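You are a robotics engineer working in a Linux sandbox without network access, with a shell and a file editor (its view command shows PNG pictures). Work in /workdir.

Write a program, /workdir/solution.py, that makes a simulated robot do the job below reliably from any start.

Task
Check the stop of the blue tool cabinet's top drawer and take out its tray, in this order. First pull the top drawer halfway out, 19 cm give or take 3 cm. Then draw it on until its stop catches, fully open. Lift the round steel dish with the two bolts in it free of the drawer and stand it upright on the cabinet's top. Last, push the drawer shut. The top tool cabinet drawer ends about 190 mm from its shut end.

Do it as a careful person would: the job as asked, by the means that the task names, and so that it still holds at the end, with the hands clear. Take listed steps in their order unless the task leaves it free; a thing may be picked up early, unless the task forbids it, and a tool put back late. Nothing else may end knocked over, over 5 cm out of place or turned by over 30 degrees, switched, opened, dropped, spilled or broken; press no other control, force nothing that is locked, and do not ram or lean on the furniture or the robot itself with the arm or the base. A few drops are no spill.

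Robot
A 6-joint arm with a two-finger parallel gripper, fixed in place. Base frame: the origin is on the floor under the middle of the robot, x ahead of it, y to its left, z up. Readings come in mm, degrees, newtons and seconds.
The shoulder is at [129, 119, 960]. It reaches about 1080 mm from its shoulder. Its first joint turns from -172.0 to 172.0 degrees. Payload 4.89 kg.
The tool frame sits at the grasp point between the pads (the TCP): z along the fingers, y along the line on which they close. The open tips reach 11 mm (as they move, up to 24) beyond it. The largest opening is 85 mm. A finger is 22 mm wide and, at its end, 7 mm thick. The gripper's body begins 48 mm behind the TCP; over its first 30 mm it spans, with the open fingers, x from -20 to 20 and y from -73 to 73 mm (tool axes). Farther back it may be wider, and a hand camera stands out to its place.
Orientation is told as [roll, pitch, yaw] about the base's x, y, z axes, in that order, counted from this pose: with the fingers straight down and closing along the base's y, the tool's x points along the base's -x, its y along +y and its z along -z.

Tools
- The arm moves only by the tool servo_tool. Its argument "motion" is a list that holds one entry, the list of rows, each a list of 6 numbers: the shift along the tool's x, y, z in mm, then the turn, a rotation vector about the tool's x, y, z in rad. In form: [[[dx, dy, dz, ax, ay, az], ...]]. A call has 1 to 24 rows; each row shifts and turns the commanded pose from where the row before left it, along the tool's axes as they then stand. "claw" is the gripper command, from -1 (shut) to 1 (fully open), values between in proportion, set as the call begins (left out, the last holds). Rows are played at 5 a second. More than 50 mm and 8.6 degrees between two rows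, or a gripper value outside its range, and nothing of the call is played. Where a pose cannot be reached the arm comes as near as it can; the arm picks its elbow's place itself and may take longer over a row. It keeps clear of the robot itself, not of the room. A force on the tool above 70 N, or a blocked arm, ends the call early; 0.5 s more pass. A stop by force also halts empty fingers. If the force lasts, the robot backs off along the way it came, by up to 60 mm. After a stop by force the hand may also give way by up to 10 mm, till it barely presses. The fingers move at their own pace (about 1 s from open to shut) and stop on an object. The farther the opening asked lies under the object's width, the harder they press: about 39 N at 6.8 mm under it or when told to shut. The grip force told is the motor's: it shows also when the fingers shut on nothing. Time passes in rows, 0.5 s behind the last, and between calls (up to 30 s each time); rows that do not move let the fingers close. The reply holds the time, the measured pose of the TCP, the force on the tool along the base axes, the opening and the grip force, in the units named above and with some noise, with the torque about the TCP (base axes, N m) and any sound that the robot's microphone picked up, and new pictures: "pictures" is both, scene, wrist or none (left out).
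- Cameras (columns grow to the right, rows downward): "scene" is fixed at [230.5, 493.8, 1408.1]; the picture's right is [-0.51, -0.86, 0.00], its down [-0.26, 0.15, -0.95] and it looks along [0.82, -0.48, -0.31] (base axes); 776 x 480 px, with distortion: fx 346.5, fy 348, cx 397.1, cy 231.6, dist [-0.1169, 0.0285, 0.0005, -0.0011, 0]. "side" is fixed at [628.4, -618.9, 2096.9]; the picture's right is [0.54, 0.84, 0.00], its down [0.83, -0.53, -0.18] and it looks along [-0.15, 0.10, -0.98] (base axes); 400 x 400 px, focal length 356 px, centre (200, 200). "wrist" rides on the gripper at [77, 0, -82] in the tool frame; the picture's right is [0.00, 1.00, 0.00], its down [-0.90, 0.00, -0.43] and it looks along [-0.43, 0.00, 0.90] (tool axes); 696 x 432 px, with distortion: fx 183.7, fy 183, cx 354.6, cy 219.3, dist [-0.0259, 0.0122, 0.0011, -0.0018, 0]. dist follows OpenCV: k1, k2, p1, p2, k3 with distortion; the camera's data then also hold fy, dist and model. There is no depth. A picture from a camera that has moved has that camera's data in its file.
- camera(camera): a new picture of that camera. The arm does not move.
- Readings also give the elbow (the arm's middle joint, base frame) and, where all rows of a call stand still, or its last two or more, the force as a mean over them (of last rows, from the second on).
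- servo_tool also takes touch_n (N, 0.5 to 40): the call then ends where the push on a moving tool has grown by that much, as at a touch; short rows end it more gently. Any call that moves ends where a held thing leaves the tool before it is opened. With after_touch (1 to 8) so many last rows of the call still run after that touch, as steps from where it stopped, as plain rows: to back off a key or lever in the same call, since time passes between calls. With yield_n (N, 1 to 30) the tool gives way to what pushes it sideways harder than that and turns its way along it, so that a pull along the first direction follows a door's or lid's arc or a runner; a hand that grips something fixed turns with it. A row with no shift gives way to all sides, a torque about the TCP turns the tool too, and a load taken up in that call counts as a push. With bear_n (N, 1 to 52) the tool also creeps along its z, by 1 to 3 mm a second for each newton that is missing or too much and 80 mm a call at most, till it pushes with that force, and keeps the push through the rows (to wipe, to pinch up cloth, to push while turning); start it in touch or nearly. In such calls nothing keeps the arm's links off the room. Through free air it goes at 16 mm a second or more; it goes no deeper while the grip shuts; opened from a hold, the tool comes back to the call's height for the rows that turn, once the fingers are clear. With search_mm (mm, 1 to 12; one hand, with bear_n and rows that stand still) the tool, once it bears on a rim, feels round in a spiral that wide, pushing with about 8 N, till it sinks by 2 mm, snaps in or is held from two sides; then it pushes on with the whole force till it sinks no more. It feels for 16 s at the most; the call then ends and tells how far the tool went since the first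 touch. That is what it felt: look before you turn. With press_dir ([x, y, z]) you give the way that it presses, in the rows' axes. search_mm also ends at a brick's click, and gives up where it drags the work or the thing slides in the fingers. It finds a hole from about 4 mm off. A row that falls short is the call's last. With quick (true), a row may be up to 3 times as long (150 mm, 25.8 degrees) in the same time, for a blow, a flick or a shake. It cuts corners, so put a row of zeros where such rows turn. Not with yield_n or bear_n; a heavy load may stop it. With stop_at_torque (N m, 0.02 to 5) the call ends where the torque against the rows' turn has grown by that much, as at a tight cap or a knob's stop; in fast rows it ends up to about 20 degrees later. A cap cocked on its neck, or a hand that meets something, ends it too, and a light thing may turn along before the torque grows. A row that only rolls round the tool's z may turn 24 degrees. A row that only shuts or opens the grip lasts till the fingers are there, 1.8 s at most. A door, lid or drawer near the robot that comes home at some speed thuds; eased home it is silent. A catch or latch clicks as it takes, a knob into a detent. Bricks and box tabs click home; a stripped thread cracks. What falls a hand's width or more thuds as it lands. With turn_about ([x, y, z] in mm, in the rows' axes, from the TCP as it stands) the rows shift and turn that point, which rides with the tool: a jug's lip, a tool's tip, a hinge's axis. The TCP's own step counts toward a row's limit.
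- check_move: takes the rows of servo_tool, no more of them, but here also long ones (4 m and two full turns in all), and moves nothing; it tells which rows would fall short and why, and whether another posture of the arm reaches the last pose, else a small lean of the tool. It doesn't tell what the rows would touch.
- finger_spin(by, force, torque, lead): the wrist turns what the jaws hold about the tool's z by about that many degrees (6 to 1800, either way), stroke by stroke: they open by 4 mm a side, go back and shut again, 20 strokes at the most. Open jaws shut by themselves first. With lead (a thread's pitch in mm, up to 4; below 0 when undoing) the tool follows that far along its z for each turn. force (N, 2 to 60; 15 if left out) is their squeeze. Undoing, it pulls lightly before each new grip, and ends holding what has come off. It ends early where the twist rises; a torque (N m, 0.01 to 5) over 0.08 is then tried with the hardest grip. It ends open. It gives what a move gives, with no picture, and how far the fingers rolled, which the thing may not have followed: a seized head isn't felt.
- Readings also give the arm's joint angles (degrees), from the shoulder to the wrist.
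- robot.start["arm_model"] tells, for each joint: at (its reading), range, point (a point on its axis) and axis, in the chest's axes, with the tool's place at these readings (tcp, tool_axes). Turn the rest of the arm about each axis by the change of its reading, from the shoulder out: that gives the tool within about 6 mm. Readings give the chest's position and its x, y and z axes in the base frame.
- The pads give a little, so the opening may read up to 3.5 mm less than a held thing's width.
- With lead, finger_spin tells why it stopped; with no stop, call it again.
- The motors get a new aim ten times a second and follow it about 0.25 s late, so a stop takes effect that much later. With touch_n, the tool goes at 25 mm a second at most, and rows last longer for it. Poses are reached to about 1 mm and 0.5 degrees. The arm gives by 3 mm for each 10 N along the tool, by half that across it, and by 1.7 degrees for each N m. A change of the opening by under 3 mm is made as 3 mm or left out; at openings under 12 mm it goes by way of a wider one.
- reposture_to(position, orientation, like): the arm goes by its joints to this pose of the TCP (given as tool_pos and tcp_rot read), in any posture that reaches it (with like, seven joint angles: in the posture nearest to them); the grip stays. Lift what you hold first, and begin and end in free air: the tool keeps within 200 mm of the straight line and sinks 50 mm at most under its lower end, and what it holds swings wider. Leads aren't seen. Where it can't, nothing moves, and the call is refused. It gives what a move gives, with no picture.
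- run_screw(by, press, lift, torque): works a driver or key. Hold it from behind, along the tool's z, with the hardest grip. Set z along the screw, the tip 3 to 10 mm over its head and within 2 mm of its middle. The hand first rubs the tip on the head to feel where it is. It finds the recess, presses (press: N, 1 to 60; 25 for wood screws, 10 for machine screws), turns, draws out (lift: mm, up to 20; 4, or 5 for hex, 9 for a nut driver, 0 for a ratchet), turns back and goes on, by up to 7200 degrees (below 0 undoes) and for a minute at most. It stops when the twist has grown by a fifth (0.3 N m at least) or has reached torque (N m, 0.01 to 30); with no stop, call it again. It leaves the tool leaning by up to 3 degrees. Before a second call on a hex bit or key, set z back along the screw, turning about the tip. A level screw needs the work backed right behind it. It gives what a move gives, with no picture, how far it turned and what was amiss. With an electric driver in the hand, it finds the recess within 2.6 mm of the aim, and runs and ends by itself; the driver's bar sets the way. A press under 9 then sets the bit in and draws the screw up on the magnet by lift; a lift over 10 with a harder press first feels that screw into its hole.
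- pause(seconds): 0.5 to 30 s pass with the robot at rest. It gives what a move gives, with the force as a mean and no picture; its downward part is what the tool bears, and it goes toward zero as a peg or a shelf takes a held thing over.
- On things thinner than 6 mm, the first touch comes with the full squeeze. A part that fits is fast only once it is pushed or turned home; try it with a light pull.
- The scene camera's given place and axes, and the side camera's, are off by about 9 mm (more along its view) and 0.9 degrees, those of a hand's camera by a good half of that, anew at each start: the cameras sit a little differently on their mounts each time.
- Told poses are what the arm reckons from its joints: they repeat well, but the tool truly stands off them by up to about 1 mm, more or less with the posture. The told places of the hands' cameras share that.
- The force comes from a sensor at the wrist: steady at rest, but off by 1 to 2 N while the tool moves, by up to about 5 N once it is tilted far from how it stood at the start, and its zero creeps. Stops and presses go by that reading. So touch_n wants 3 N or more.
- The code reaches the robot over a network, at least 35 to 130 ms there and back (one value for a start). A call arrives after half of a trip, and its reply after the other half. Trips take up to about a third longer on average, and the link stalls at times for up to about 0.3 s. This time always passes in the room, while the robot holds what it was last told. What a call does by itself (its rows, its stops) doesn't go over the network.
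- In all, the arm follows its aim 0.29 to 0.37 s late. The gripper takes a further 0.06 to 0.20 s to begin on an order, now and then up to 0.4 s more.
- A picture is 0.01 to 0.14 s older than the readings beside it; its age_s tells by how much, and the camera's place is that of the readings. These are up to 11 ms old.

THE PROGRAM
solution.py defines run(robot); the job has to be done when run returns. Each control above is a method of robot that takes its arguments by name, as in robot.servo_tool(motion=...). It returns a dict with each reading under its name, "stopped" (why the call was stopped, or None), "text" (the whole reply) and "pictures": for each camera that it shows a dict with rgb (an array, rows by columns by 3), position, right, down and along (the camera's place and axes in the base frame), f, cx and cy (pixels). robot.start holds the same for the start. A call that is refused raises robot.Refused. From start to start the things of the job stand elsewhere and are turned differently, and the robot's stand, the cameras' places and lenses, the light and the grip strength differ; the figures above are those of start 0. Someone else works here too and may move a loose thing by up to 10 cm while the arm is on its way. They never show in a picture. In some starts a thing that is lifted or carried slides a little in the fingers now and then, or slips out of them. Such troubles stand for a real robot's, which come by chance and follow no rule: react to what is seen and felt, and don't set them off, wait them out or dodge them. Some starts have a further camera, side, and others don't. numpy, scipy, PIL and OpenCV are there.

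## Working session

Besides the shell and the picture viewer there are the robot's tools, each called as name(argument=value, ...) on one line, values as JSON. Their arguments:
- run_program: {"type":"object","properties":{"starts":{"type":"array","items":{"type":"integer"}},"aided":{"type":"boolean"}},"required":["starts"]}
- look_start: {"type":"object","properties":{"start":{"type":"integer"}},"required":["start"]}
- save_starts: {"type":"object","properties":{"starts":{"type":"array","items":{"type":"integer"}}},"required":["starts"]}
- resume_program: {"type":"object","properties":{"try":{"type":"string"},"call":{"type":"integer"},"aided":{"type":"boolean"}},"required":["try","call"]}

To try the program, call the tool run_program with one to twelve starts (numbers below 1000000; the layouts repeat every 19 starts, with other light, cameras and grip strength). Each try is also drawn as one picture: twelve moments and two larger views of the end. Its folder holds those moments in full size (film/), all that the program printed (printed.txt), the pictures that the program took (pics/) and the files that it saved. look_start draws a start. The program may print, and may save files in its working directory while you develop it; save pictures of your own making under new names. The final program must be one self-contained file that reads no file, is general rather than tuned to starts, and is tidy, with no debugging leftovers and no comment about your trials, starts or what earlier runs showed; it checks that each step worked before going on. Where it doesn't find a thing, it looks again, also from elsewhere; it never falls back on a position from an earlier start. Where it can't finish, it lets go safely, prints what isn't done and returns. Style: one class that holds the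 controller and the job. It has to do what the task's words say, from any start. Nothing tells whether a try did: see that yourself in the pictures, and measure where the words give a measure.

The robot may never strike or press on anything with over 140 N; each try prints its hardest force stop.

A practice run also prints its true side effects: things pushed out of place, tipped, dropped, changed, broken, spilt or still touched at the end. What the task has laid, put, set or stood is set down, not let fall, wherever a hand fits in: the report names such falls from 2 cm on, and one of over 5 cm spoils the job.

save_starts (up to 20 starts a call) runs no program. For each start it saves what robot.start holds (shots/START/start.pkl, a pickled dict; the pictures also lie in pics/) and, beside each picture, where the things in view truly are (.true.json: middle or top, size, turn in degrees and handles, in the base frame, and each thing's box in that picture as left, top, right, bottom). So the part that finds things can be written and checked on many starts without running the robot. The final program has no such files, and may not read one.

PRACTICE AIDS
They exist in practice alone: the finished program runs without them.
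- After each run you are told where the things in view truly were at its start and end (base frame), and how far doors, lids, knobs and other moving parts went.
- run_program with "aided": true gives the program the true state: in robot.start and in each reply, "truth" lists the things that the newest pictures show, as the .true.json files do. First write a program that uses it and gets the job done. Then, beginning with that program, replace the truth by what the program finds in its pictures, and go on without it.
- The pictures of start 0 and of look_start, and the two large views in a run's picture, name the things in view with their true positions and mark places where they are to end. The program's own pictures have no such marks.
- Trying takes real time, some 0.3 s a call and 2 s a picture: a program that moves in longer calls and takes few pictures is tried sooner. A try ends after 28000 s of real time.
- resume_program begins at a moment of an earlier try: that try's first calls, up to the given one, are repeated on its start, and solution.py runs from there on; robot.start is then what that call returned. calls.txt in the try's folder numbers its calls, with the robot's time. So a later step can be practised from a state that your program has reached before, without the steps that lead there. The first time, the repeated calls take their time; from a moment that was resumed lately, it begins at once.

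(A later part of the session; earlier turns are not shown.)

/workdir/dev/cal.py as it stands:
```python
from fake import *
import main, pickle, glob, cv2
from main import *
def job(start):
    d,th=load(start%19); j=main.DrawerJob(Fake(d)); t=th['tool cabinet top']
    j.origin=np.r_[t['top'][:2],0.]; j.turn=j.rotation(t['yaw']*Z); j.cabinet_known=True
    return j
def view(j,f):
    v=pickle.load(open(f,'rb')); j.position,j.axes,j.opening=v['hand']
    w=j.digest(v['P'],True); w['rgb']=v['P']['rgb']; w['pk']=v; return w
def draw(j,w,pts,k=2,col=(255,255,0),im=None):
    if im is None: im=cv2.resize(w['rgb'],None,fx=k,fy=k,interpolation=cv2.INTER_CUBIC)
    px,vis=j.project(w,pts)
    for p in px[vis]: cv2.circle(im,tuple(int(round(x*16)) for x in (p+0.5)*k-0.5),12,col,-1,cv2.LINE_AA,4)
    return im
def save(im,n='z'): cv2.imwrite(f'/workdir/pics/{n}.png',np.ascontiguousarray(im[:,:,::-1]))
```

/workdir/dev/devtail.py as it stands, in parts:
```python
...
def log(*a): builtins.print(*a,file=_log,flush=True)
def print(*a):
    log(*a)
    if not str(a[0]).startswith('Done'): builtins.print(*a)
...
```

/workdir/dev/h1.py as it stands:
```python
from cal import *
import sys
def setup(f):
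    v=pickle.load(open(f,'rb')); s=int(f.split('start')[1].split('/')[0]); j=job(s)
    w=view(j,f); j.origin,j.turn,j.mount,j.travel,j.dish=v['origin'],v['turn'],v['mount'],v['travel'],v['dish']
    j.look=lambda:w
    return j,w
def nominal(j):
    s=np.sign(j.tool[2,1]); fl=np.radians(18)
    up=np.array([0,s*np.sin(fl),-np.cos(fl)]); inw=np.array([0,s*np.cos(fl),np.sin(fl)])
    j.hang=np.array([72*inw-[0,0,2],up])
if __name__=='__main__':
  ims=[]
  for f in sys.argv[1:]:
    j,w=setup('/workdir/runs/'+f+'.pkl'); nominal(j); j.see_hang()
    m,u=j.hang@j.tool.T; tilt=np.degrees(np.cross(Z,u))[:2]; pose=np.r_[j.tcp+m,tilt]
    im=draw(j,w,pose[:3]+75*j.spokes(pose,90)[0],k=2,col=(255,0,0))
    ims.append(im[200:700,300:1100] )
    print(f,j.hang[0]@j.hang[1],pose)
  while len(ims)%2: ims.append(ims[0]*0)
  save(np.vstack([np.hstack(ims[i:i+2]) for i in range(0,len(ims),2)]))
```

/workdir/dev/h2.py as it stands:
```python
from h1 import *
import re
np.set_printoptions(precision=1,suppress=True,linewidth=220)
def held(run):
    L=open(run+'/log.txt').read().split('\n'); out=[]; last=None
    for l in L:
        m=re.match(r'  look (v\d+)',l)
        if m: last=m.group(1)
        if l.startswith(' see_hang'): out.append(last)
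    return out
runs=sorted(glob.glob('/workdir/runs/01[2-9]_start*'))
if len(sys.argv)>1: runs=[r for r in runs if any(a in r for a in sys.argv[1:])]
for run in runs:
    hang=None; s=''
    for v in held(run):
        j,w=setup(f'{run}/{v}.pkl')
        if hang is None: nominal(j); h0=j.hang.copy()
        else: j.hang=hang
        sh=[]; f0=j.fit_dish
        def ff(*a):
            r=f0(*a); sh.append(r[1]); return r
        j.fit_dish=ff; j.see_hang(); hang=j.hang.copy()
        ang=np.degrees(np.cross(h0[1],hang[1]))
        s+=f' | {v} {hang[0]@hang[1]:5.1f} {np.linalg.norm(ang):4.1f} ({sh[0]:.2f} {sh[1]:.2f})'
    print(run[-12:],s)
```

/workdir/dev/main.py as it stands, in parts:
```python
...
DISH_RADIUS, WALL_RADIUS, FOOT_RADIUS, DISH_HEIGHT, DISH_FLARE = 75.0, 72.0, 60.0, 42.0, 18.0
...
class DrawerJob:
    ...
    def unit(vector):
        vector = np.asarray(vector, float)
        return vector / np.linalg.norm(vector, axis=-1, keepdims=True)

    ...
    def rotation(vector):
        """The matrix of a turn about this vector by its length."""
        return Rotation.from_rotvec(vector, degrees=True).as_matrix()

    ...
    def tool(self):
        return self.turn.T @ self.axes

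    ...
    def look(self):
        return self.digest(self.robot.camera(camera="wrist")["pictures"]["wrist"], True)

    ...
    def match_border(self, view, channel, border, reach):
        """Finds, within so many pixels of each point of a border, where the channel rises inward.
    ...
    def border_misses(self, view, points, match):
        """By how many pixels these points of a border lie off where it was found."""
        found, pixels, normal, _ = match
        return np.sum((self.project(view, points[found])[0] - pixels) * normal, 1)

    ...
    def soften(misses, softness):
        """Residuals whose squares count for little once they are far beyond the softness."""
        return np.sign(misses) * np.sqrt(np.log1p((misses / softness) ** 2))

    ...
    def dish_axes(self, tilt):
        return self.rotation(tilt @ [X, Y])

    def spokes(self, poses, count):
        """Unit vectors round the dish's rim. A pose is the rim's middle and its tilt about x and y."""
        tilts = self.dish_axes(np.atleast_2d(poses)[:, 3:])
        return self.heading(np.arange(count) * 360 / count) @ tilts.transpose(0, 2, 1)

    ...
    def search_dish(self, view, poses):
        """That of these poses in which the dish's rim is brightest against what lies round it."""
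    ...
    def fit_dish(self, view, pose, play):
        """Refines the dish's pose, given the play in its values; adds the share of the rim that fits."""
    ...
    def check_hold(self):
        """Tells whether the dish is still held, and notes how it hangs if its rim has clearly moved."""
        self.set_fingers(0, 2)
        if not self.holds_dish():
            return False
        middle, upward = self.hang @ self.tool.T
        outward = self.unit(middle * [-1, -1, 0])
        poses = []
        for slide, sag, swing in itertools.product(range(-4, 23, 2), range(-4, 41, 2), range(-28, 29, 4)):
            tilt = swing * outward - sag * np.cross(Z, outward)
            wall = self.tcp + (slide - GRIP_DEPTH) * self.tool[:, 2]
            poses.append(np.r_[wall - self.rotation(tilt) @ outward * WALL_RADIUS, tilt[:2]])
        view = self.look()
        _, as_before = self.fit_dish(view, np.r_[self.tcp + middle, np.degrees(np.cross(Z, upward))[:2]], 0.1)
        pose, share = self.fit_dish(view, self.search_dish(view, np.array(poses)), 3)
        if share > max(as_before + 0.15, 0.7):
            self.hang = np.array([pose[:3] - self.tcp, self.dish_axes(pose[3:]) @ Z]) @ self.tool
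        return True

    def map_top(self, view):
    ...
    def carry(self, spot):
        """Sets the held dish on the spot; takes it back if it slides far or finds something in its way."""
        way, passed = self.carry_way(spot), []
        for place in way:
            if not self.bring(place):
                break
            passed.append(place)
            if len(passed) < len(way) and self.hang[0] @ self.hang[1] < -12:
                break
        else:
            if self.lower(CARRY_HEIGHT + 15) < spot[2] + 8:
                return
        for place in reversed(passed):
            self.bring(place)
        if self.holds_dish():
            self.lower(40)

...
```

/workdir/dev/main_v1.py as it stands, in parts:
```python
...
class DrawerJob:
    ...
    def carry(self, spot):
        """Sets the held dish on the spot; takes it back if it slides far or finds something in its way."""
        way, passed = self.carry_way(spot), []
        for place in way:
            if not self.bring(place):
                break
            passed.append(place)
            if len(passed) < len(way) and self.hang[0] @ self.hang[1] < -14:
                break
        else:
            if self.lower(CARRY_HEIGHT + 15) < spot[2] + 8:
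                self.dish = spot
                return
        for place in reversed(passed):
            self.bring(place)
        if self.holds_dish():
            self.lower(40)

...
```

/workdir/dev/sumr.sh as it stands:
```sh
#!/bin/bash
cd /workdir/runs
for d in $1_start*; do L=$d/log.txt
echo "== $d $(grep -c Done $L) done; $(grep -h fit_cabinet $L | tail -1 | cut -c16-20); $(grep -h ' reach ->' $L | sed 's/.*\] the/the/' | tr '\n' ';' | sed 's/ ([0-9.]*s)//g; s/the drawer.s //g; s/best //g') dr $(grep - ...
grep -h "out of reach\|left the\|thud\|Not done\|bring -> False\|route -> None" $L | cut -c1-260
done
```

View /workdir/pics/z.png

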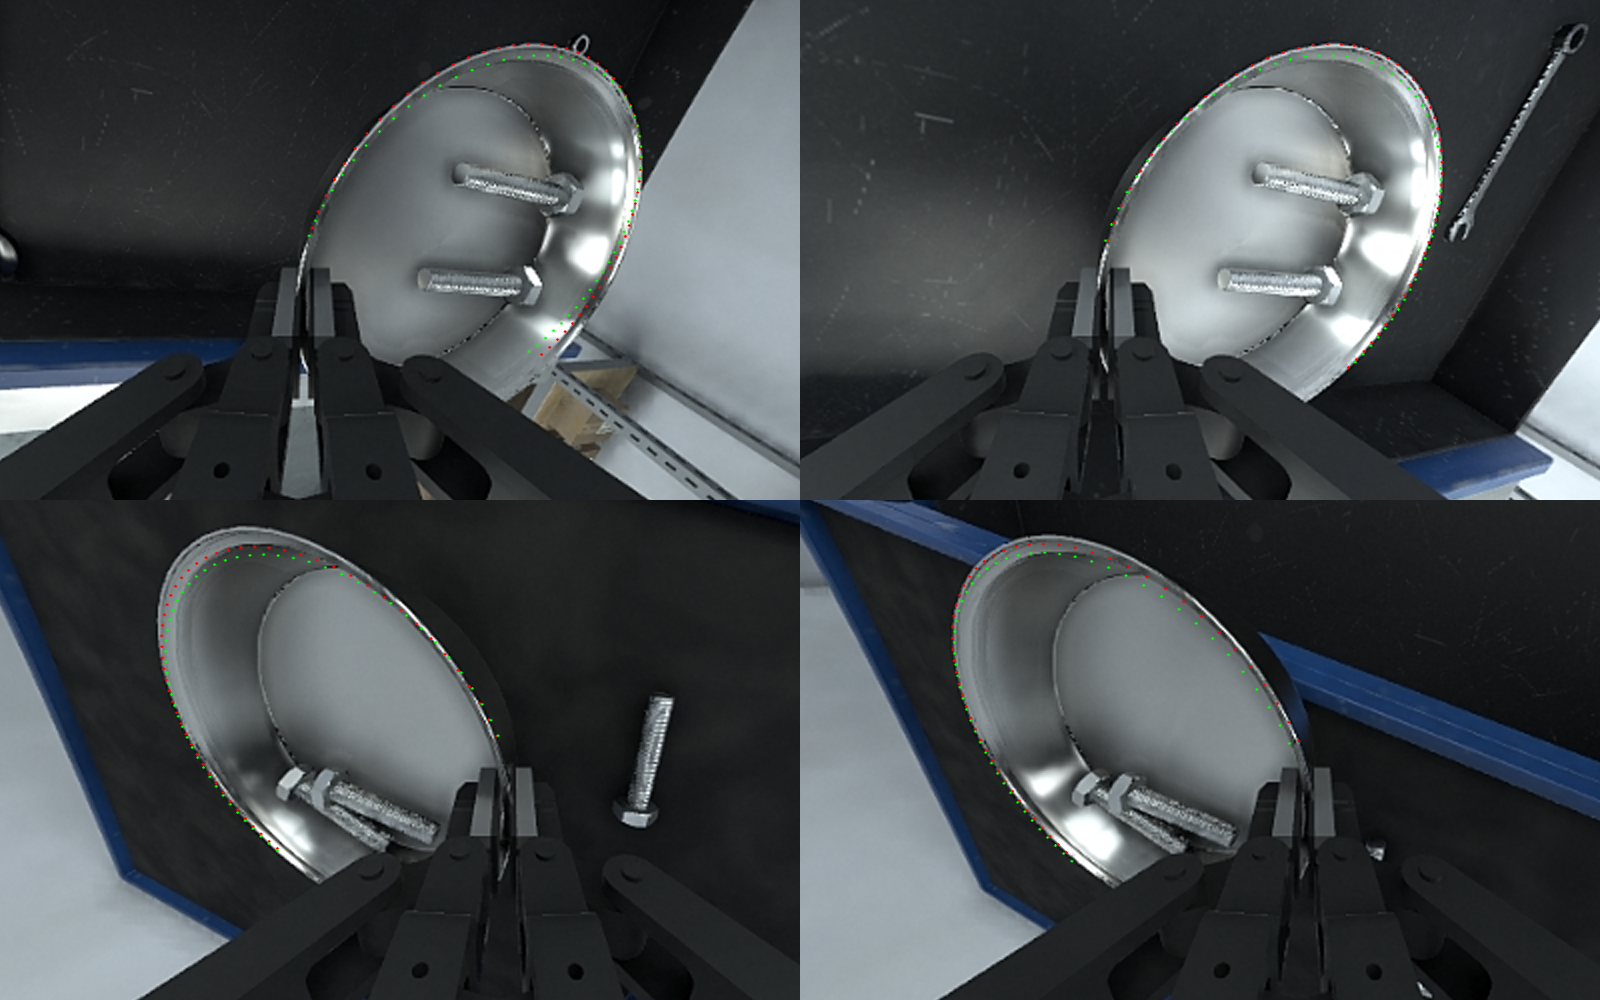

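```bash
cd /workdir/dev; cat > h5.py <<'EOF'
from h1 import *
import re,itertools
from multiprocessing import Pool
np.set_printoptions(precision=1,suppress=True,linewidth=220)
def held(run):
    L=open(run+'/log.txt').read().split('\n'); out=[]; last=None
    for l in L:
        m=re.match(r'  look (v\d+)',l)
        if m: last=m.group(1)
        if l.startswith((' see_hang',' check_hold')) and last not in out: out.append(last)
    return out
groups=[(r,held(r)) for r in sorted(glob.glob('/workdir/runs/01[23]_start*')) if r[-3:] not in('t24','t27','t36','111')]
groups+=[('/workdir/runs/020_start111',['v12','v13','v14','v15','v16','v17']),('/workdir/runs/020_start111',['v27','v28','v29','v30'])]
def fit(j,view,pose,play,ch,stages):
    first=pose
    for reach,soft in stages:
        out=j.spokes(pose,90)[0]
        rim=lambda v:v[:3]+75*j.spokes(v,90)[0]
        match=j.match_border(view,ch,(rim(pose),np.cross(Z,out),-out),reach)
        if match[0].sum()<25: return pose,0
        pose=least_squares(lambda v:np.r_[j.soften(j.border_misses(view,rim(v),match),soft),(v-first)/play],pose).x
        share=np.sum(abs(j.border_misses(view,rim(pose),match))<1.2)/max(match[3],45)
    return pose,share
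def one(f):
    j,w=setup(f); nominal(j); w['log']=100*np.log(w['light']+20)
    middle,up=j.hang@j.tool.T; outward=j.unit(middle*[-1,-1,0]); poses=[]
    for slide,sag,swing in itertools.product(range(-4,23,2),range(-4,41,2),range(-28,29,4)):
        tilt=swing*outward-sag*np.cross(Z,outward); wall=j.tcp+(slide-2)*j.tool[:,2]
        poses.append(np.r_[wall-j.rotation(tilt)@outward*72,tilt[:2]])
    poses=np.array(poses); r0=j.search_dish(w,poses)
    side=np.r_[np.cross(Z,outward),0,0]
    r1=j.search_dish(w,np.vstack([poses+a*side for a in(-4,0,4)]))
    res={}
    for rn,r in(('r0',r0),('r1',r1)):
      for ch in('light','log'):
        for sn,st in(('6',((6,2.),(2.5,.8))),('12',((12,4.),(6,2.),(2.5,.8)))):
          for pl in (1.5,3):
            p,s=fit(j,w,r,pl,ch,st); h=np.array([p[:3]-j.tcp,j.dish_axes(p[3:])@Z])@j.tool
            res[rn,ch,sn,pl]=(h,s)
    return res
files=[f'{r}/{v}.pkl' for r,vs in groups for v in vs]
with Pool(4) as P: R=dict(zip(files,P.map(one,files)))
pickle.dump((groups,R),open('h5.pkl','wb'))
for k in R[files[0]]:
    e=[];a=[];s=[]
    for r,vs in groups:
        allh=np.array([x[0] for v in vs for x in R[f'{r}/{v}.pkl'].values() if x[1]>0.93] or [x[0] for v in vs for x in R[f'{r}/{v}.pkl'].values()]); ref=np.median(allh,0)
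        for v in vs:
            h,sh=R[f'{r}/{v}.pkl'][k]; e.append(np.linalg.norm(h[0]-ref[0])); a.append(np.degrees(np.linalg.norm(h[1]-ref[1]))); s.append(sh)
    print(k,'pos mean %.2f p90 %.1f max %.1f | ang mean %.2f max %.1f | share mean %.2f min %.2f'%(np.mean(e),np.percentile(e,90),max(e),np.mean(a),max(a),np.mean(s),min(s)))
EOF
time OMP_NUM_THREADS=1 python h5.py
```

```text
('r0', 'light', '6', 1.5) pos mean 2.40 p90 5.6 max 9.6 | ang mean 0.84 max 3.6 | share mean 0.90 min 0.58
('r0', 'light', '6', 3) pos mean 1.81 p90 4.8 max 8.2 | ang mean 0.67 max 2.8 | share mean 0.91 min 0.62
('r0', 'light', '12', 1.5) pos mean 2.02 p90 4.4 max 9.0 | ang mean 0.68 max 3.6 | share mean 0.95 min 0.58
('r0', 'light', '12', 3) pos mean 1.40 p90 3.4 max 8.2 | ang mean 0.53 max 2.6 | share mean 0.95 min 0.64
('r0', 'log', '6', 1.5) pos mean 2.38 p90 5.6 max 10.1 | ang mean 0.89 max 4.6 | share mean 0.89 min 0.55
('r0', 'log', '6', 3) pos mean 1.81 p90 4.6 max 9.1 | ang mean 0.66 max 3.1 | share mean 0.91 min 0.57
('r0', 'log', '12', 1.5) pos mean 1.98 p90 4.0 max 9.2 | ang mean 0.71 max 3.7 | share mean 0.95 min 0.59
('r0', 'log', '12', 3) pos mean 1.41 p90 2.8 max 8.2 | ang mean 0.49 max 2.9 | share mean 0.95 min 0.64
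('r1', 'light', '6', 1.5) pos mean 1.96 p90 4.1 max 10.4 | ang mean 0.63 max 4.4 | share mean 0.95 min 0.66
('r1', 'light', '6', 3) pos mean 1.28 p90 2.8 max 10.5 | ang mean 0.52 max 4.1 | share mean 0.95 min 0.64
('r1', 'light', '12', 1.5) pos mean 1.98 p90 4.4 max 9.5 | ang mean 0.64 max 4.1 | share mean 0.95 min 0.58
('r1', 'light', '12', 3) pos mean 1.36 p90 3.4 max 7.0 | ang mean 0.53 max 2.7 | share mean 0.95 min 0.64
('r1', 'log', '6', 1.5) pos mean 1.83 p90 4.0 max 9.9 | ang mean 0.65 max 4.4 | share mean 0.95 min 0.62
('r1', 'log', '6', 3) pos mean 1.28 p90 2.4 max 10.4 | ang mean 0.49 max 4.3 | share mean 0.95 min 0.66
('r1', 'log', '12', 1.5) pos mean 1.87 p90 4.0 max 9.6 | ang mean 0.68 max 4.2 | share mean 0.95 min 0.69
('r1', 'log', '12', 3) pos mean 1.33 p90 2.5 max 7.9 | ang mean 0.49 max 3.1 | share mean 0.95 min 0.67
real	1m15.203s
user	2m19.396s
sys	0m6.179s
```

```bash
cd /workdir/dev; python - <<'EOF'
s=open('main.py').read()
def rep(a,b):
    global s
    assert s.count(a)==1,(a,s.count(a)); s=s.replace(a,b)
old=s[s.index("        outward = self.unit(middle * [-1, -1, 0])"):s.index('            self.hang = np.array([pose[:3] - self.tcp')]
rep(old,'''        outward = self.unit(middle * [-1, -1, 0])
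        along = np.cross(Z, outward)
        poses = []
        for sag, swing in itertools.product(range(-4, 41, 2), range(-28, 29, 4)):
            tilt = swing * outward - sag * along
            centre = self.tcp - self.rotation(tilt) @ outward * WALL_RADIUS
            for slide, aside in itertools.product(range(-6, 21, 2), (-4, 0, 4)):
                poses.append([*centre + slide * self.tool[:, 2] + aside * along, *tilt[:2]])
        view = self.look()
        _, as_before = self.fit_dish(view, np.r_[self.tcp + middle, np.degrees(np.cross(Z, upward))[:2]], 0.1)
        pose, share = self.fit_dish(view, self.search_dish(view, np.array(poses)), 4)
        if share > 0.55 + 0.45 * as_before:
''')
rep("self.hang[0] @ self.hang[1] < -12","self.hang[0] @ self.hang[1] < -14")
rep("< spot[2] + 8:","< spot[2] + 11:")
open('main.py','w').write(s)
EOF
sed -i "s/l.startswith(' see_hang')/l.startswith((' see_hang',' check_hold')) and last not in out/; s/j.fit_dish=ff; j.see_hang()/j.fit_dish=ff; j.set_fingers=lambda *a:None; j.check_hold()/; s/01\[2-9\]_start/01[23]_start/" h2.py; time python h2.py | cut -c1-170
```

```text
/012_start19  | v12   3.1  2.1 (0.00 1.00) | v13   3.1  2.1 (1.00 1.00) | v14   3.1  2.1 (1.00 1.00) | v15   3.1  2.1 (1.00 1.00)
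/012_start21  | v11   0.7  1.4 (0.00 0.89) | v12   0.7  1.4 (0.67 0.67) | v13   0.5  1.6 (0.98 1.00) | v14   0.5  1.6 (1.00 1.00)
/012_start24  | v12   0.3  1.6 (0.00 1.00) | v13   0.3  1.6 (1.00 1.00) | v14  -6.3  1.7 (0.00 1.00) | v15  -6.3  1.7 (1.00 1.00) | v16  -6.3  1.7 (1.00 1.00)
/012_start26  | v11   1.5  1.9 (0.00 1.00) | v12   1.0  2.1 (0.94 1.00) | v13   1.0  2.1 (0.69 0.64) | v14   1.0  2.1 (1.00 1.00) | v15   1.0  2.1 (1.00 1.00)
/012_start27  | v11   0.4  1.8 (0.00 1.00) | v12   0.4  1.8 (0.65 0.76) | v13  -5.1  2.5 (0.00 0.96) | v14  -5.1  2.0 (0.46 1.00)
/012_start30  | v11   1.2  1.6 (0.00 0.98) | v12   1.2  1.6 (0.82 0.81) | v13   1.2  1.6 (1.00 1.00) | v14   0.8  1.2 (0.90 1.00)
/012_start33  | v11   2.3  2.5 (0.00 1.00) | v12   0.9  2.5 (0.98 1.00) | v13   0.9  2.5 (0.96 0.98) | v14   0.9  2.5 (1.00 1.00) | v15   0.9  2.5 (1.00 1.00)
/012_start34  | v11   0.1  2.0 (0.00 1.00) | v12   0.1  2.0 (1.00 1.00) | v13   0.1  2.0 (0.96 0.96) | v14   0.1  2.0 (1.00 1.00) | v15   0.1  2.0 (1.00 1.00)
/012_start36  | v11   0.9  2.3 (0.00 0.96) | v12   0.9  2.3 (0.96 0.98) | v13   0.9  2.3 (0.76 0.72) | v14  -3.7  4.4 (0.00 1.00) | v15  -4.9  4.3 (0.98 1.00)
/012_start37  | v11   2.9  2.3 (0.00 0.98) | v12   2.9  2.3 (0.71 0.81) | v13   2.3  2.3 (0.96 1.00) | v14   2.2  2.3 (0.98 1.00)
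013_start101  | v11   2.1  2.2 (0.00 1.00) | v12   2.1  2.2 (1.00 1.00) | v13   2.1  2.2 (1.00 1.00) | v14   2.1  2.2 (1.00 1.00) | v15   2.1  2.2 (1.00 1.00) | v16   2.1
013_start102  | v11   1.0  1.6 (0.00 1.00) | v12   1.0  1.6 (0.72 0.81) | v13   3.2  2.5 (0.91 1.00) | v14   3.2  2.5 (0.98 0.98)
013_start103  | v11   1.3  1.9 (0.00 1.00) | v12   1.3  1.9 (0.61 0.76) | v13   1.3  1.9 (0.98 0.96) | v14   1.3  1.9 (0.98 0.98)
013_start104  | v11   1.1  1.8 (0.00 0.96) | v12   1.1  1.8 (0.73 0.71) | v13  -0.3  2.8 (0.37 1.00) | v14  -1.0  1.9 (0.94 1.00)
013_start105  | v11   2.1  2.6 (0.00 1.00) | v12   2.1  2.6 (1.00 1.00) | v13   2.1  2.6 (1.00 1.00) | v14   2.1  2.6 (1.00 1.00)
013_start106  | v11   0.6  2.2 (0.00 0.98) | v12  -1.4  1.8 (0.98 1.00) | v13  -1.4  1.8 (0.64 0.75) | v14  -1.4  1.8 (0.98 0.98) | v15  -1.4  1.8 (0.98 0.98)
013_start107  | v11   0.3  1.7 (0.00 1.00) | v12  -0.6  1.8 (0.98 1.00) | v13  -0.6  1.8 (0.75 0.77) | v14  -0.6  1.8 (1.00 1.00) | v15  -0.6  1.8 (1.00 1.00)
013_start108  | v11   2.1  2.2 (0.00 1.00) | v12   2.1  2.2 (0.70 0.67) | v13   2.1  2.2 (0.83 0.82) | v14   2.1  2.2 (0.87 0.82) | v15   2.1  2.2 (0.85 0.92)
013_start109  | v11   2.3  2.8 (0.00 1.00) | v12   2.3  2.8 (1.00 1.00) | v13   2.3  2.8 (1.00 0.98) | v14   2.3  2.8 (1.00 1.00) | v15   2.3  2.8 (1.00 1.00)
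013_start110  | v11   2.4  1.4 (0.00 1.00) | v12   2.4  1.4 (1.00 1.00) | v13   2.4  1.4 (1.00 1.00) | v14   2.4  1.4 (1.00 1.00)
013_start111  | v11   2.7  1.7 (0.00 1.00) | v12   2.7  1.7 (0.82 0.86) | v13  -1.3  1.7 (0.00 1.00) | v14  -1.3  1.7 (1.00 1.00)
013_start112  | v11   1.4  1.9 (0.00 0.96) | v12   1.4  1.9 (0.71 0.70) | v13   1.4  1.9 (1.00 1.00) | v14   1.0  2.0 (0.69 1.00)
real	0m52.707s
user	0m49.980s
sys	0m3.354s
```

```bash
cd /workdir/dev; cat main.py devtail.py > ../solution.py; grep -c HACK ../solution.py
```

```text
0
```

run_program(starts=[190,191,192,193,194,195,196,197,198,199,200,201])

```text
start 190: the program ran to its end; ended at 191 s after 74 calls; force stops 0; side effects: none; picture: runs/021_start190/film.png
truly, at the start (base frame, mm): top tool cabinet drawer middle [685.0, -615.0, 872.0], slid to 0.0 (shut 0.0, open 375.0); tool cabinet top top [755.0, -684.0, 960.0], turned -135.0 degrees; bolt middle [728.0, -530.0, 969.0], turned 146.0 degrees
truly, at the end (base frame, mm): top tool cabinet drawer middle [685.0, -615.0, 872.0], slid to -0.0 (shut 0.0, open 375.0); steel parts dish middle [664.0, -619.0, 981.0], turned 44.0 degrees; tool cabinet top top [755.0, -684.0, 960.0], turned -135.0 degrees; bolt middle [648.0, -603.0, 983.0], turned 45.0 degrees; bolt middle [679.0, -634.0, 983.0], turned 45.0 degrees; bolt middle [728.0, -530.0, 969.0], turned 146.0 degrees; bolt middle [813.0, -559.0, 969.0], turned 65.0 degrees; second tool cabinet drawer middle [685.0, -615.0, 779.0], slid to 0.0 (shut 0.0, open 375.0); folded cleaning cloth middle [965.0, -576.0, 970.0], turned 45.0 degrees
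truly, parts that move: top tool cabinet drawer slides from 0 (shut) to 375 (open) mm: 0 at the start, 0 to 375 on the way, -0 at the end; second tool cabinet drawer slides from 0 (shut) to 375 (open) mm: 0 at the start, 0 to 0 on the way, 0 at the end; third tool cabinet drawer slides from 0 (shut) to 375 (open) mm: 0 at the start, 0 to 0 on the way, 0 at the end; fourth tool cabinet drawer slides from 0 (shut) to 375 (open) mm: 0 at the start, 0 to 0 on the way, 0 at the end

start 191: the program ran to its end; ended at 167 s after 61 calls; force stops 0; side effects: none; picture: runs/021_start191/film.png
truly, at the start (base frame, mm): top tool cabinet drawer middle [163.0, 897.0, 872.0], slid to 0.0 (shut 0.0, open 375.0); tool cabinet top top [93.0, 967.0, 960.0], turned 45.0 degrees; bolt middle [120.0, 813.0, 969.0], turned -34.0 degrees
truly, at the end (base frame, mm): top tool cabinet drawer middle [163.0, 897.0, 872.0], slid to -0.0 (shut 0.0, open 375.0); steel parts dish middle [183.0, 905.0, 981.0], turned -137.0 degrees; tool cabinet top top [93.0, 967.0, 960.0], turned 45.0 degrees; bolt middle [198.0, 889.0, 983.0], turned -137.0 degrees; bolt middle [120.0, 813.0, 969.0], turned -34.0 degrees; bolt middle [168.0, 921.0, 983.0], turned -137.0 degrees; bolt middle [35.0, 841.0, 969.0], turned -115.0 degrees; folded cleaning cloth middle [-117.0, 859.0, 970.0], turned -135.0 degrees; second tool cabinet drawer middle [163.0, 897.0, 779.0], slid to 0.0 (shut 0.0, open 375.0)
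truly, parts that move: top tool cabinet drawer slides from 0 (shut) to 375 (open) mm: 0 at the start, 0 to 375 on the way, -0 at the end; second tool cabinet drawer slides from 0 (shut) to 375 (open) mm: 0 at the start, 0 to 0 on the way, 0 at the end; third tool cabinet drawer slides from 0 (shut) to 375 (open) mm: 0 at the start, 0 to 0 on the way, 0 at the end; fourth tool cabinet drawer slides from 0 (shut) to 375 (open) mm: 0 at the start, 0 to 0 on the way, 0 at the end

start 192: the program ran to its end; ended at 163 s after 61 calls; force stops 0; side effects: none; picture: runs/021_start192/film.png
truly, at the start (base frame, mm): top tool cabinet drawer middle [199.0, 933.0, 872.0], slid to 0.0 (shut 0.0, open 375.0); tool cabinet top top [129.0, 1003.0, 960.0], turned 45.0 degrees
truly, at the end (base frame, mm): top tool cabinet drawer middle [199.0, 933.0, 872.0], slid to -0.0 (shut 0.0, open 375.0); steel parts dish middle [229.0, 945.0, 981.0], turned -135.0 degrees; tool cabinet top top [129.0, 1003.0, 960.0], turned 45.0 degrees; bolt middle [156.0, 849.0, 969.0], turned -34.0 degrees; bolt middle [245.0, 930.0, 983.0], turned -135.0 degrees; bolt middle [214.0, 961.0, 983.0], turned -135.0 degrees; bolt middle [71.0, 877.0, 969.0], turned -115.0 degrees; folded cleaning cloth middle [-81.0, 894.0, 970.0], turned -135.0 degrees; second tool cabinet drawer middle [199.0, 933.0, 779.0], slid to 0.0 (shut 0.0, open 375.0)
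truly, parts that move: top tool cabinet drawer slides from 0 (shut) to 375 (open) mm: 0 at the start, 0 to 375 on the way, -0 at the end; second tool cabinet drawer slides from 0 (shut) to 375 (open) mm: 0 at the start, 0 to 0 on the way, 0 at the end; third tool cabinet drawer slides from 0 (shut) to 375 (open) mm: 0 at the start, 0 to 0 on the way, 0 at the end; fourth tool cabinet drawer slides from 0 (shut) to 375 (open) mm: 0 at the start, 0 to 0 on the way, 0 at the end

start 193: the program ran to its end; ended at 164 s after 64 calls; force stops 0; side effects: none; picture: runs/021_start193/film.png
truly, at the start (base frame, mm): top tool cabinet drawer middle [128.0, 933.0, 872.0], slid to 0.0 (shut 0.0, open 375.0); tool cabinet top top [58.0, 1003.0, 960.0], turned 45.0 degrees; bolt middle [85.0, 849.0, 969.0], turned -34.0 degrees; bolt middle [0.0, 877.0, 969.0], turned -115.0 degrees
truly, at the end (base frame, mm): top tool cabinet drawer middle [128.0, 933.0, 872.0], slid to -0.0 (shut 0.0, open 375.0); steel parts dish middle [158.0, 943.0, 981.0], turned -138.0 degrees; tool cabinet top top [58.0, 1003.0, 960.0], turned 45.0 degrees; bolt middle [85.0, 849.0, 969.0], turned -34.0 degrees; bolt middle [172.0, 927.0, 983.0], turned -138.0 degrees; bolt middle [142.0, 959.0, 983.0], turned -138.0 degrees; bolt middle [0.0, 877.0, 969.0], turned -115.0 degrees; folded cleaning cloth middle [-152.0, 894.0, 970.0], turned -135.0 degrees; second tool cabinet drawer middle [128.0, 933.0, 779.0], slid to 0.0 (shut 0.0, open 375.0)
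truly, parts that move: top tool cabinet drawer slides from 0 (shut) to 375 (open) mm: 0 at the start, 0 to 375 on the way, -0 at the end; second tool cabinet drawer slides from 0 (shut) to 375 (open) mm: 0 at the start, 0 to 0 on the way, 0 at the end; third tool cabinet drawer slides from 0 (shut) to 375 (open) mm: 0 at the start, 0 to 0 on the way, 0 at the end; fourth tool cabinet drawer slides from 0 (shut) to 375 (open) mm: 0 at the start, 0 to 0 on the way, 0 at the end

start 194: the program ran to its end; ended at 169 s after 64 calls; force stops 0; side effects: none; picture: runs/021_start194/film.png
truly, at the start (base frame, mm): top tool cabinet drawer middle [1004.0, -199.0, 872.0], slid to 0.0 (shut 0.0, open 375.0); tool cabinet top top [1073.0, -129.0, 960.0], turned -45.0 degrees
truly, at the end (base frame, mm): top tool cabinet drawer middle [1004.0, -199.0, 872.0], slid to -0.0 (shut 0.0, open 375.0); steel parts dish middle [1008.0, -224.0, 981.0], turned 133.0 degrees; tool cabinet top top [1073.0, -129.0, 960.0], turned -45.0 degrees; bolt middle [919.0, -156.0, 969.0], turned -124.0 degrees; bolt middle [992.0, -238.0, 983.0], turned 133.0 degrees; bolt middle [1024.0, -208.0, 983.0], turned 133.0 degrees; bolt middle [948.0, -71.0, 969.0], turned 155.0 degrees; folded cleaning cloth middle [965.0, 81.0, 970.0], turned 135.0 degrees; second tool cabinet drawer middle [1004.0, -199.0, 779.0], slid to 0.0 (shut 0.0, open 375.0)
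truly, parts that move: top tool cabinet drawer slides from 0 (shut) to 375 (open) mm: 0 at the start, 0 to 375 on the way, -0 at the end; second tool cabinet drawer slides from 0 (shut) to 375 (open) mm: 0 at the start, 0 to 0 on the way, 0 at the end; third tool cabinet drawer slides from 0 (shut) to 375 (open) mm: 0 at the start, 0 to 0 on the way, 0 at the end; fourth tool cabinet drawer slides from 0 (shut) to 375 (open) mm: 0 at the start, 0 to 0 on the way, 0 at the end

start 195: the program ran to its end; ended at 185 s after 73 calls; force stops 0; side effects: none; picture: runs/021_start195/film.png
truly, at the start (base frame, mm): top tool cabinet drawer middle [614.0, -685.0, 872.0], slid to 0.0 (shut 0.0, open 375.0); tool cabinet top top [684.0, -755.0, 960.0], turned -135.0 degrees
truly, at the end (base frame, mm): top tool cabinet drawer middle [614.0, -685.0, 872.0], slid to -0.0 (shut 0.0, open 375.0); steel parts dish middle [592.0, -692.0, 981.0], turned 47.0 degrees; tool cabinet top top [684.0, -755.0, 960.0], turned -135.0 degrees; bolt middle [576.0, -677.0, 983.0], turned 47.0 degrees; bolt middle [608.0, -707.0, 983.0], turned 47.0 degrees; bolt middle [657.0, -601.0, 969.0], turned 146.0 degrees; bolt middle [742.0, -629.0, 969.0], turned 65.0 degrees; second tool cabinet drawer middle [614.0, -685.0, 779.0], slid to 0.0 (shut 0.0, open 375.0)
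truly, parts that move: top tool cabinet drawer slides from 0 (shut) to 375 (open) mm: 0 at the start, 0 to 375 on the way, -0 at the end; second tool cabinet drawer slides from 0 (shut) to 375 (open) mm: 0 at the start, 0 to 0 on the way, 0 at the end; third tool cabinet drawer slides from 0 (shut) to 375 (open) mm: 0 at the start, 0 to 0 on the way, 0 at the end; fourth tool cabinet drawer slides from 0 (shut) to 375 (open) mm: 0 at the start, 0 to 0 on the way, 0 at the end

start 196: the program ran to its end; ended at 172 s after 68 calls; force stops 0; side effects: none; picture: runs/021_start196/film.png
truly, at the start (base frame, mm): top tool cabinet drawer middle [250.0, -919.0, 872.0], slid to 0.0 (shut 0.0, open 375.0); tool cabinet top top [250.0, -1018.0, 960.0], turned 180.0 degrees
truly, at the end (base frame, mm): top tool cabinet drawer middle [250.0, -919.0, 872.0], slid to -0.0 (shut 0.0, open 375.0); steel parts dish middle [231.0, -906.0, 981.0], turned -4.0 degrees; tool cabinet top top [250.0, -1018.0, 960.0], turned 180.0 degrees; bolt middle [233.0, -884.0, 983.0], turned -4.0 degrees; bolt middle [230.0, -928.0, 983.0], turned -4.0 degrees; bolt middle [340.0, -890.0, 969.0], turned 101.0 degrees; bolt middle [380.0, -970.0, 969.0], turned 20.0 degrees; second tool cabinet drawer middle [250.0, -919.0, 779.0], slid to 0.0 (shut 0.0, open 375.0)
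truly, parts that move: top tool cabinet drawer slides from 0 (shut) to 375 (open) mm: 0 at the start, 0 to 375 on the way, -0 at the end; second tool cabinet drawer slides from 0 (shut) to 375 (open) mm: 0 at the start, 0 to 0 on the way, 0 at the end; third tool cabinet drawer slides from 0 (shut) to 375 (open) mm: 0 at the start, 0 to 0 on the way, 0 at the end; fourth tool cabinet drawer slides from 0 (shut) to 375 (open) mm: 0 at the start, 0 to 0 on the way, 0 at the end

start 197: the program ran to its end; ended at 167 s after 64 calls; force stops 0; side effects: none; picture: runs/021_start197/film.png
truly, at the start (base frame, mm): top tool cabinet drawer middle [850.0, 519.0, 872.0], slid to 0.0 (shut 0.0, open 375.0); tool cabinet top top [850.0, 618.0, 960.0], turned 0.0 degrees
truly, at the end (base frame, mm): top tool cabinet drawer middle [850.0, 519.0, 872.0], slid to -0.0 (shut 0.0, open 375.0); steel parts dish middle [880.0, 507.0, 981.0], turned 178.0 degrees; tool cabinet top top [850.0, 618.0, 960.0], turned 0.0 degrees; bolt middle [760.0, 490.0, 969.0], turned -79.0 degrees; bolt middle [879.0, 485.0, 983.0], turned 178.0 degrees; bolt middle [880.0, 529.0, 983.0], turned 178.0 degrees; bolt middle [720.0, 570.0, 969.0], turned -160.0 degrees; folded cleaning cloth middle [625.0, 690.0, 970.0], turned 180.0 degrees; second tool cabinet drawer middle [850.0, 519.0, 779.0], slid to 0.0 (shut 0.0, open 375.0)
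truly, parts that move: top tool cabinet drawer slides from 0 (shut) to 375 (open) mm: 0 at the start, 0 to 375 on the way, -0 at the end; second tool cabinet drawer slides from 0 (shut) to 375 (open) mm: 0 at the start, 0 to 0 on the way, 0 at the end; third tool cabinet drawer slides from 0 (shut) to 375 (open) mm: 0 at the start, 0 to 0 on the way, 0 at the end; fourth tool cabinet drawer slides from 0 (shut) to 375 (open) mm: 0 at the start, 0 to 0 on the way, 0 at the end

start 198: the program ran to its end; ended at 168 s after 64 calls; force stops 0; side effects: none; picture: runs/021_start198/film.png
truly, at the start (base frame, mm): top tool cabinet drawer middle [163.0, 897.0, 872.0], slid to 0.0 (shut 0.0, open 375.0); tool cabinet top top [93.0, 967.0, 960.0], turned 45.0 degrees; bolt middle [120.0, 813.0, 969.0], turned -34.0 degrees; bolt middle [35.0, 841.0, 969.0], turned -115.0 degrees; folded cleaning cloth middle [-117.0, 859.0, 970.0], turned -135.0 degrees
truly, at the end (base frame, mm): top tool cabinet drawer middle [163.0, 897.0, 872.0], slid to -0.0 (shut 0.0, open 375.0); steel parts dish middle [185.0, 903.0, 981.0], turned -137.0 degrees; tool cabinet top top [93.0, 967.0, 960.0], turned 45.0 degrees; bolt middle [199.0, 886.0, 983.0], turned -138.0 degrees; bolt middle [120.0, 813.0, 969.0], turned -34.0 degrees; bolt middle [170.0, 919.0, 983.0], turned -138.0 degrees; bolt middle [35.0, 841.0, 969.0], turned -115.0 degrees; folded cleaning cloth middle [-117.0, 859.0, 970.0], turned -135.0 degrees; second tool cabinet drawer middle [163.0, 897.0, 779.0], slid to 0.0 (shut 0.0, open 375.0)
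truly, parts that move: top tool cabinet drawer slides from 0 (shut) to 375 (open) mm: 0 at the start, 0 to 375 on the way, -0 at the end; second tool cabinet drawer slides from 0 (shut) to 375 (open) mm: 0 at the start, 0 to 0 on the way, 0 at the end; third tool cabinet drawer slides from 0 (shut) to 375 (open) mm: 0 at the start, 0 to 0 on the way, 0 at the end; fourth tool cabinet drawer slides from 0 (shut) to 375 (open) mm: 0 at the start, 0 to 0 on the way, 0 at the end

start 199: the program ran to its end; ended at 165 s after 61 calls; force stops 0; side effects: none; picture: runs/021_start199/film.png
truly, at the start (base frame, mm): top tool cabinet drawer middle [850.0, 519.0, 872.0], slid to 0.0 (shut 0.0, open 375.0); tool cabinet top top [850.0, 618.0, 960.0], turned 0.0 degrees
truly, at the end (base frame, mm): top tool cabinet drawer middle [850.0, 519.0, 872.0], slid to -0.0 (shut 0.0, open 375.0); steel parts dish middle [909.0, 505.0, 981.0], turned -178.0 degrees; tool cabinet top top [850.0, 618.0, 960.0], turned 0.0 degrees; bolt middle [760.0, 490.0, 969.0], turned -79.0 degrees; bolt middle [909.0, 484.0, 983.0], turned -178.0 degrees; bolt middle [908.0, 528.0, 983.0], turned -178.0 degrees; bolt middle [720.0, 570.0, 969.0], turned -160.0 degrees; folded cleaning cloth middle [625.0, 690.0, 970.0], turned 180.0 degrees; second tool cabinet drawer middle [850.0, 519.0, 779.0], slid to 0.0 (shut 0.0, open 375.0)
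truly, parts that move: top tool cabinet drawer slides from 0 (shut) to 375 (open) mm: 0 at the start, 0 to 375 on the way, -0 at the end; second tool cabinet drawer slides from 0 (shut) to 375 (open) mm: 0 at the start, 0 to 0 on the way, 0 at the end; third tool cabinet drawer slides from 0 (shut) to 375 (open) mm: 0 at the start, 0 to 0 on the way, 0 at the end; fourth tool cabinet drawer slides from 0 (shut) to 375 (open) mm: 0 at the start, 0 to 0 on the way, 0 at the end

start 200: the program ran to its end; ended at 163 s after 61 calls; force stops 0; side effects: none; picture: runs/021_start200/film.png
truly, at the start (base frame, mm): top tool cabinet drawer middle [163.0, 968.0, 872.0], slid to 0.0 (shut 0.0, open 375.0); tool cabinet top top [93.0, 1038.0, 960.0], turned 45.0 degrees
truly, at the end (base frame, mm): top tool cabinet drawer middle [163.0, 968.0, 872.0], slid to -0.0 (shut 0.0, open 375.0); steel parts dish middle [190.0, 981.0, 981.0], turned -137.0 degrees; tool cabinet top top [93.0, 1038.0, 960.0], turned 45.0 degrees; bolt middle [120.0, 884.0, 969.0], turned -34.0 degrees; bolt middle [205.0, 965.0, 983.0], turned -137.0 degrees; bolt middle [175.0, 997.0, 983.0], turned -137.0 degrees; bolt middle [35.0, 912.0, 969.0], turned -115.0 degrees; folded cleaning cloth middle [-117.0, 930.0, 970.0], turned -135.0 degrees; second tool cabinet drawer middle [163.0, 968.0, 779.0], slid to 0.0 (shut 0.0, open 375.0)
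truly, parts that move: top tool cabinet drawer slides from 0 (shut) to 375 (open) mm: 0 at the start, 0 to 375 on the way, -0 at the end; second tool cabinet drawer slides from 0 (shut) to 375 (open) mm: 0 at the start, 0 to 0 on the way, 0 at the end; third tool cabinet drawer slides from 0 (shut) to 375 (open) mm: 0 at the start, 0 to 0 on the way, 0 at the end; fourth tool cabinet drawer slides from 0 (shut) to 375 (open) mm: 0 at the start, 0 to 0 on the way, 0 at the end

start 201: the program ran to its end; ended at 167 s after 61 calls; force stops 0; side effects: none; picture: runs/021_start201/film.png
truly, at the start (base frame, mm): top tool cabinet drawer middle [128.0, 933.0, 872.0], slid to 0.0 (shut 0.0, open 375.0); tool cabinet top top [58.0, 1003.0, 960.0], turned 45.0 degrees
truly, at the end (base frame, mm): top tool cabinet drawer middle [128.0, 933.0, 872.0], slid to -0.0 (shut 0.0, open 375.0); steel parts dish middle [158.0, 946.0, 981.0], turned -131.0 degrees; tool cabinet top top [58.0, 1003.0, 960.0], turned 45.0 degrees; bolt middle [85.0, 849.0, 969.0], turned -34.0 degrees; bolt middle [174.0, 931.0, 983.0], turned -132.0 degrees; bolt middle [141.0, 960.0, 983.0], turned -132.0 degrees; bolt middle [0.0, 877.0, 969.0], turned -115.0 degrees; folded cleaning cloth middle [-152.0, 894.0, 970.0], turned -135.0 degrees; second tool cabinet drawer middle [128.0, 933.0, 779.0], slid to 0.0 (shut 0.0, open 375.0)
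truly, parts that move: top tool cabinet drawer slides from 0 (shut) to 375 (open) mm: 0 at the start, 0 to 375 on the way, -0 at the end; second tool cabinet drawer slides from 0 (shut) to 375 (open) mm: 0 at the start, 0 to 0 on the way, 0 at the end; third tool cabinet drawer slides from 0 (shut) to 375 (open) mm: 0 at the start, 0 to 0 on the way, 0 at the end; fourth tool cabinet drawer slides from 0 (shut) to 375 (open) mm: 0 at the start, 0 to 0 on the way, 0 at the end
```

```bash
cd /workdir/dev; ./sumr.sh 021 | cut -c1-300; cd ../runs; for d in 021_start*; do echo -n "$d "; grep -h "^   t" $d/log.txt | sed 's/.*F \[\([^]]*\)\].*/\1/' | awk '{f=sqrt($1*$1+$2*$2+$3*$3); if(f>m)m=f} END{printf "maxF %.0f; ", m}'; grep -ho "thud\|click" $d/log.txt | sort | uniq -c | tr '\n' ' '; echo; done
```

```text
== 021_start190 5 done;  0.93; pull [(0.62, -0.37)];front [(1.0, 0.0)];front [(1.0, 0.0)];the dish [(1.0, 0.5)];pull [(1.0, -0.1)]; dr 0.0 92.0 187.0 373.0 0.0  hang -0.1 -0.1 -0.1 -0.1 -0.2 
== 021_start191 5 done;  0.97; pull [(0.92, -0.13)];front [(1.0, 0.0)];the dish [(0.98, 0.35)];pull [(1.0, 0.1)]; dr 0.0 188.0 375.0 0.0  hang -0.5 -0.5 -0.5 -0.5 
== 021_start192 5 done;  0.97; pull [(0.91, -0.1)];front [(1.0, 0.0)];the dish [(1.0, 0.43)];pull [(1.0, 0.1)]; dr -1.0 184.0 373.0 -1.0  hang 1.5 2.2 0.3 0.3 
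== 021_start193 5 done;  0.97; pull [(0.94, -0.07)];front [(1.0, 0.0)];the dish [(1.0, 0.41)];pull [(1.0, 0.1)]; dr -1.0 185.0 373.0 -1.0  hang -1.0 -1.0 -1.0 -4.1 -4.1 
== 021_start194 5 done;  0.97; pull [(0.94, -0.18)];front [(1.0, 0.0)];the dish [(0.99, 0.37)];pull [(1.0, 0.1)]; dr -1.0 186.0 374.0 -1.0  hang 0.9 0.9 0.9 0.9 1.3 
== 021_start195 5 done;  0.98; pull [(0.68, -0.35)];front [(1.0, 0.0)];front [(1.0, 0.0)];the dish [(1.0, 0.54)];pull [(0.8, 0.05)]; dr -1.0 92.0 188.0 373.0 -1.0  hang 1.9 1.9 1.9 1.9 1.9 
== 021_start196 5 done;  0.95; pull [(0.92, -0.11)];front [(1.0, 0.0)];the dish [(1.0, 0.52)];pull [(1.0, 0.05)]; dr -1.0 187.0 373.0 -1.0  hang 0.5 0.5 0.5 0.5 0.5 0.5 
== 021_start197 5 done;  0.97; pull [(0.94, -0.18)];front [(1.0, 0.0)];the dish [(0.97, 0.48)];pull [(1.0, 0.1)]; dr -1.0 186.0 374.0 -1.0  hang 0.1 0.1 0.1 0.1 0.1 
== 021_start198 5 done;  0.98; pull [(0.94, -0.13)];front [(1.0, 0.0)];the dish [(1.0, 0.31)];pull [(1.0, 0.1)]; dr -1.0 184.0 373.0 -1.0  hang 3.0 3.0 -2.5 -2.5 -2.5 
== 021_start199 5 done;  0.97; pull [(0.94, -0.18)];front [(1.0, 0.0)];the dish [(1.0, 0.42)];pull [(1.0, 0.1)]; dr 0.0 188.0 374.0 0.0  hang 1.8 0.7 0.8 0.8 
== 021_start200 5 done;  0.97; pull [(0.94, -0.07)];front [(1.0, 0.0)];the dish [(1.0, 0.42)];pull [(1.0, 0.1)]; dr -1.0 185.0 374.0 -1.0  hang 1.4 1.4 1.4 1.4 
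== 021_start201 5 done;  0.97; pull [(0.94, -0.07)];front [(1.0, 0.0)];the dish [(0.99, 0.43)];pull [(1.0, 0.1)]; dr -1.0 186.0 373.0 -1.0  hang 1.3 1.3 -1.8 -1.8 
021_start190 maxF 6;       1 click 
021_start191 maxF 5;       1 click 
021_start192 maxF 7;       1 click 
021_start193 maxF 5;       1 click 
021_start194 maxF 6;       1 click 
021_start195 maxF 7;       1 click 
021_start196 maxF 7;       1 click 
021_start197 maxF 8;       1 click 
021_start198 maxF 8;       1 click 
021_start199 maxF 6;       1 click 
021_start200 maxF 6;       1 click 
021_start201 maxF 6;       1 click 
```

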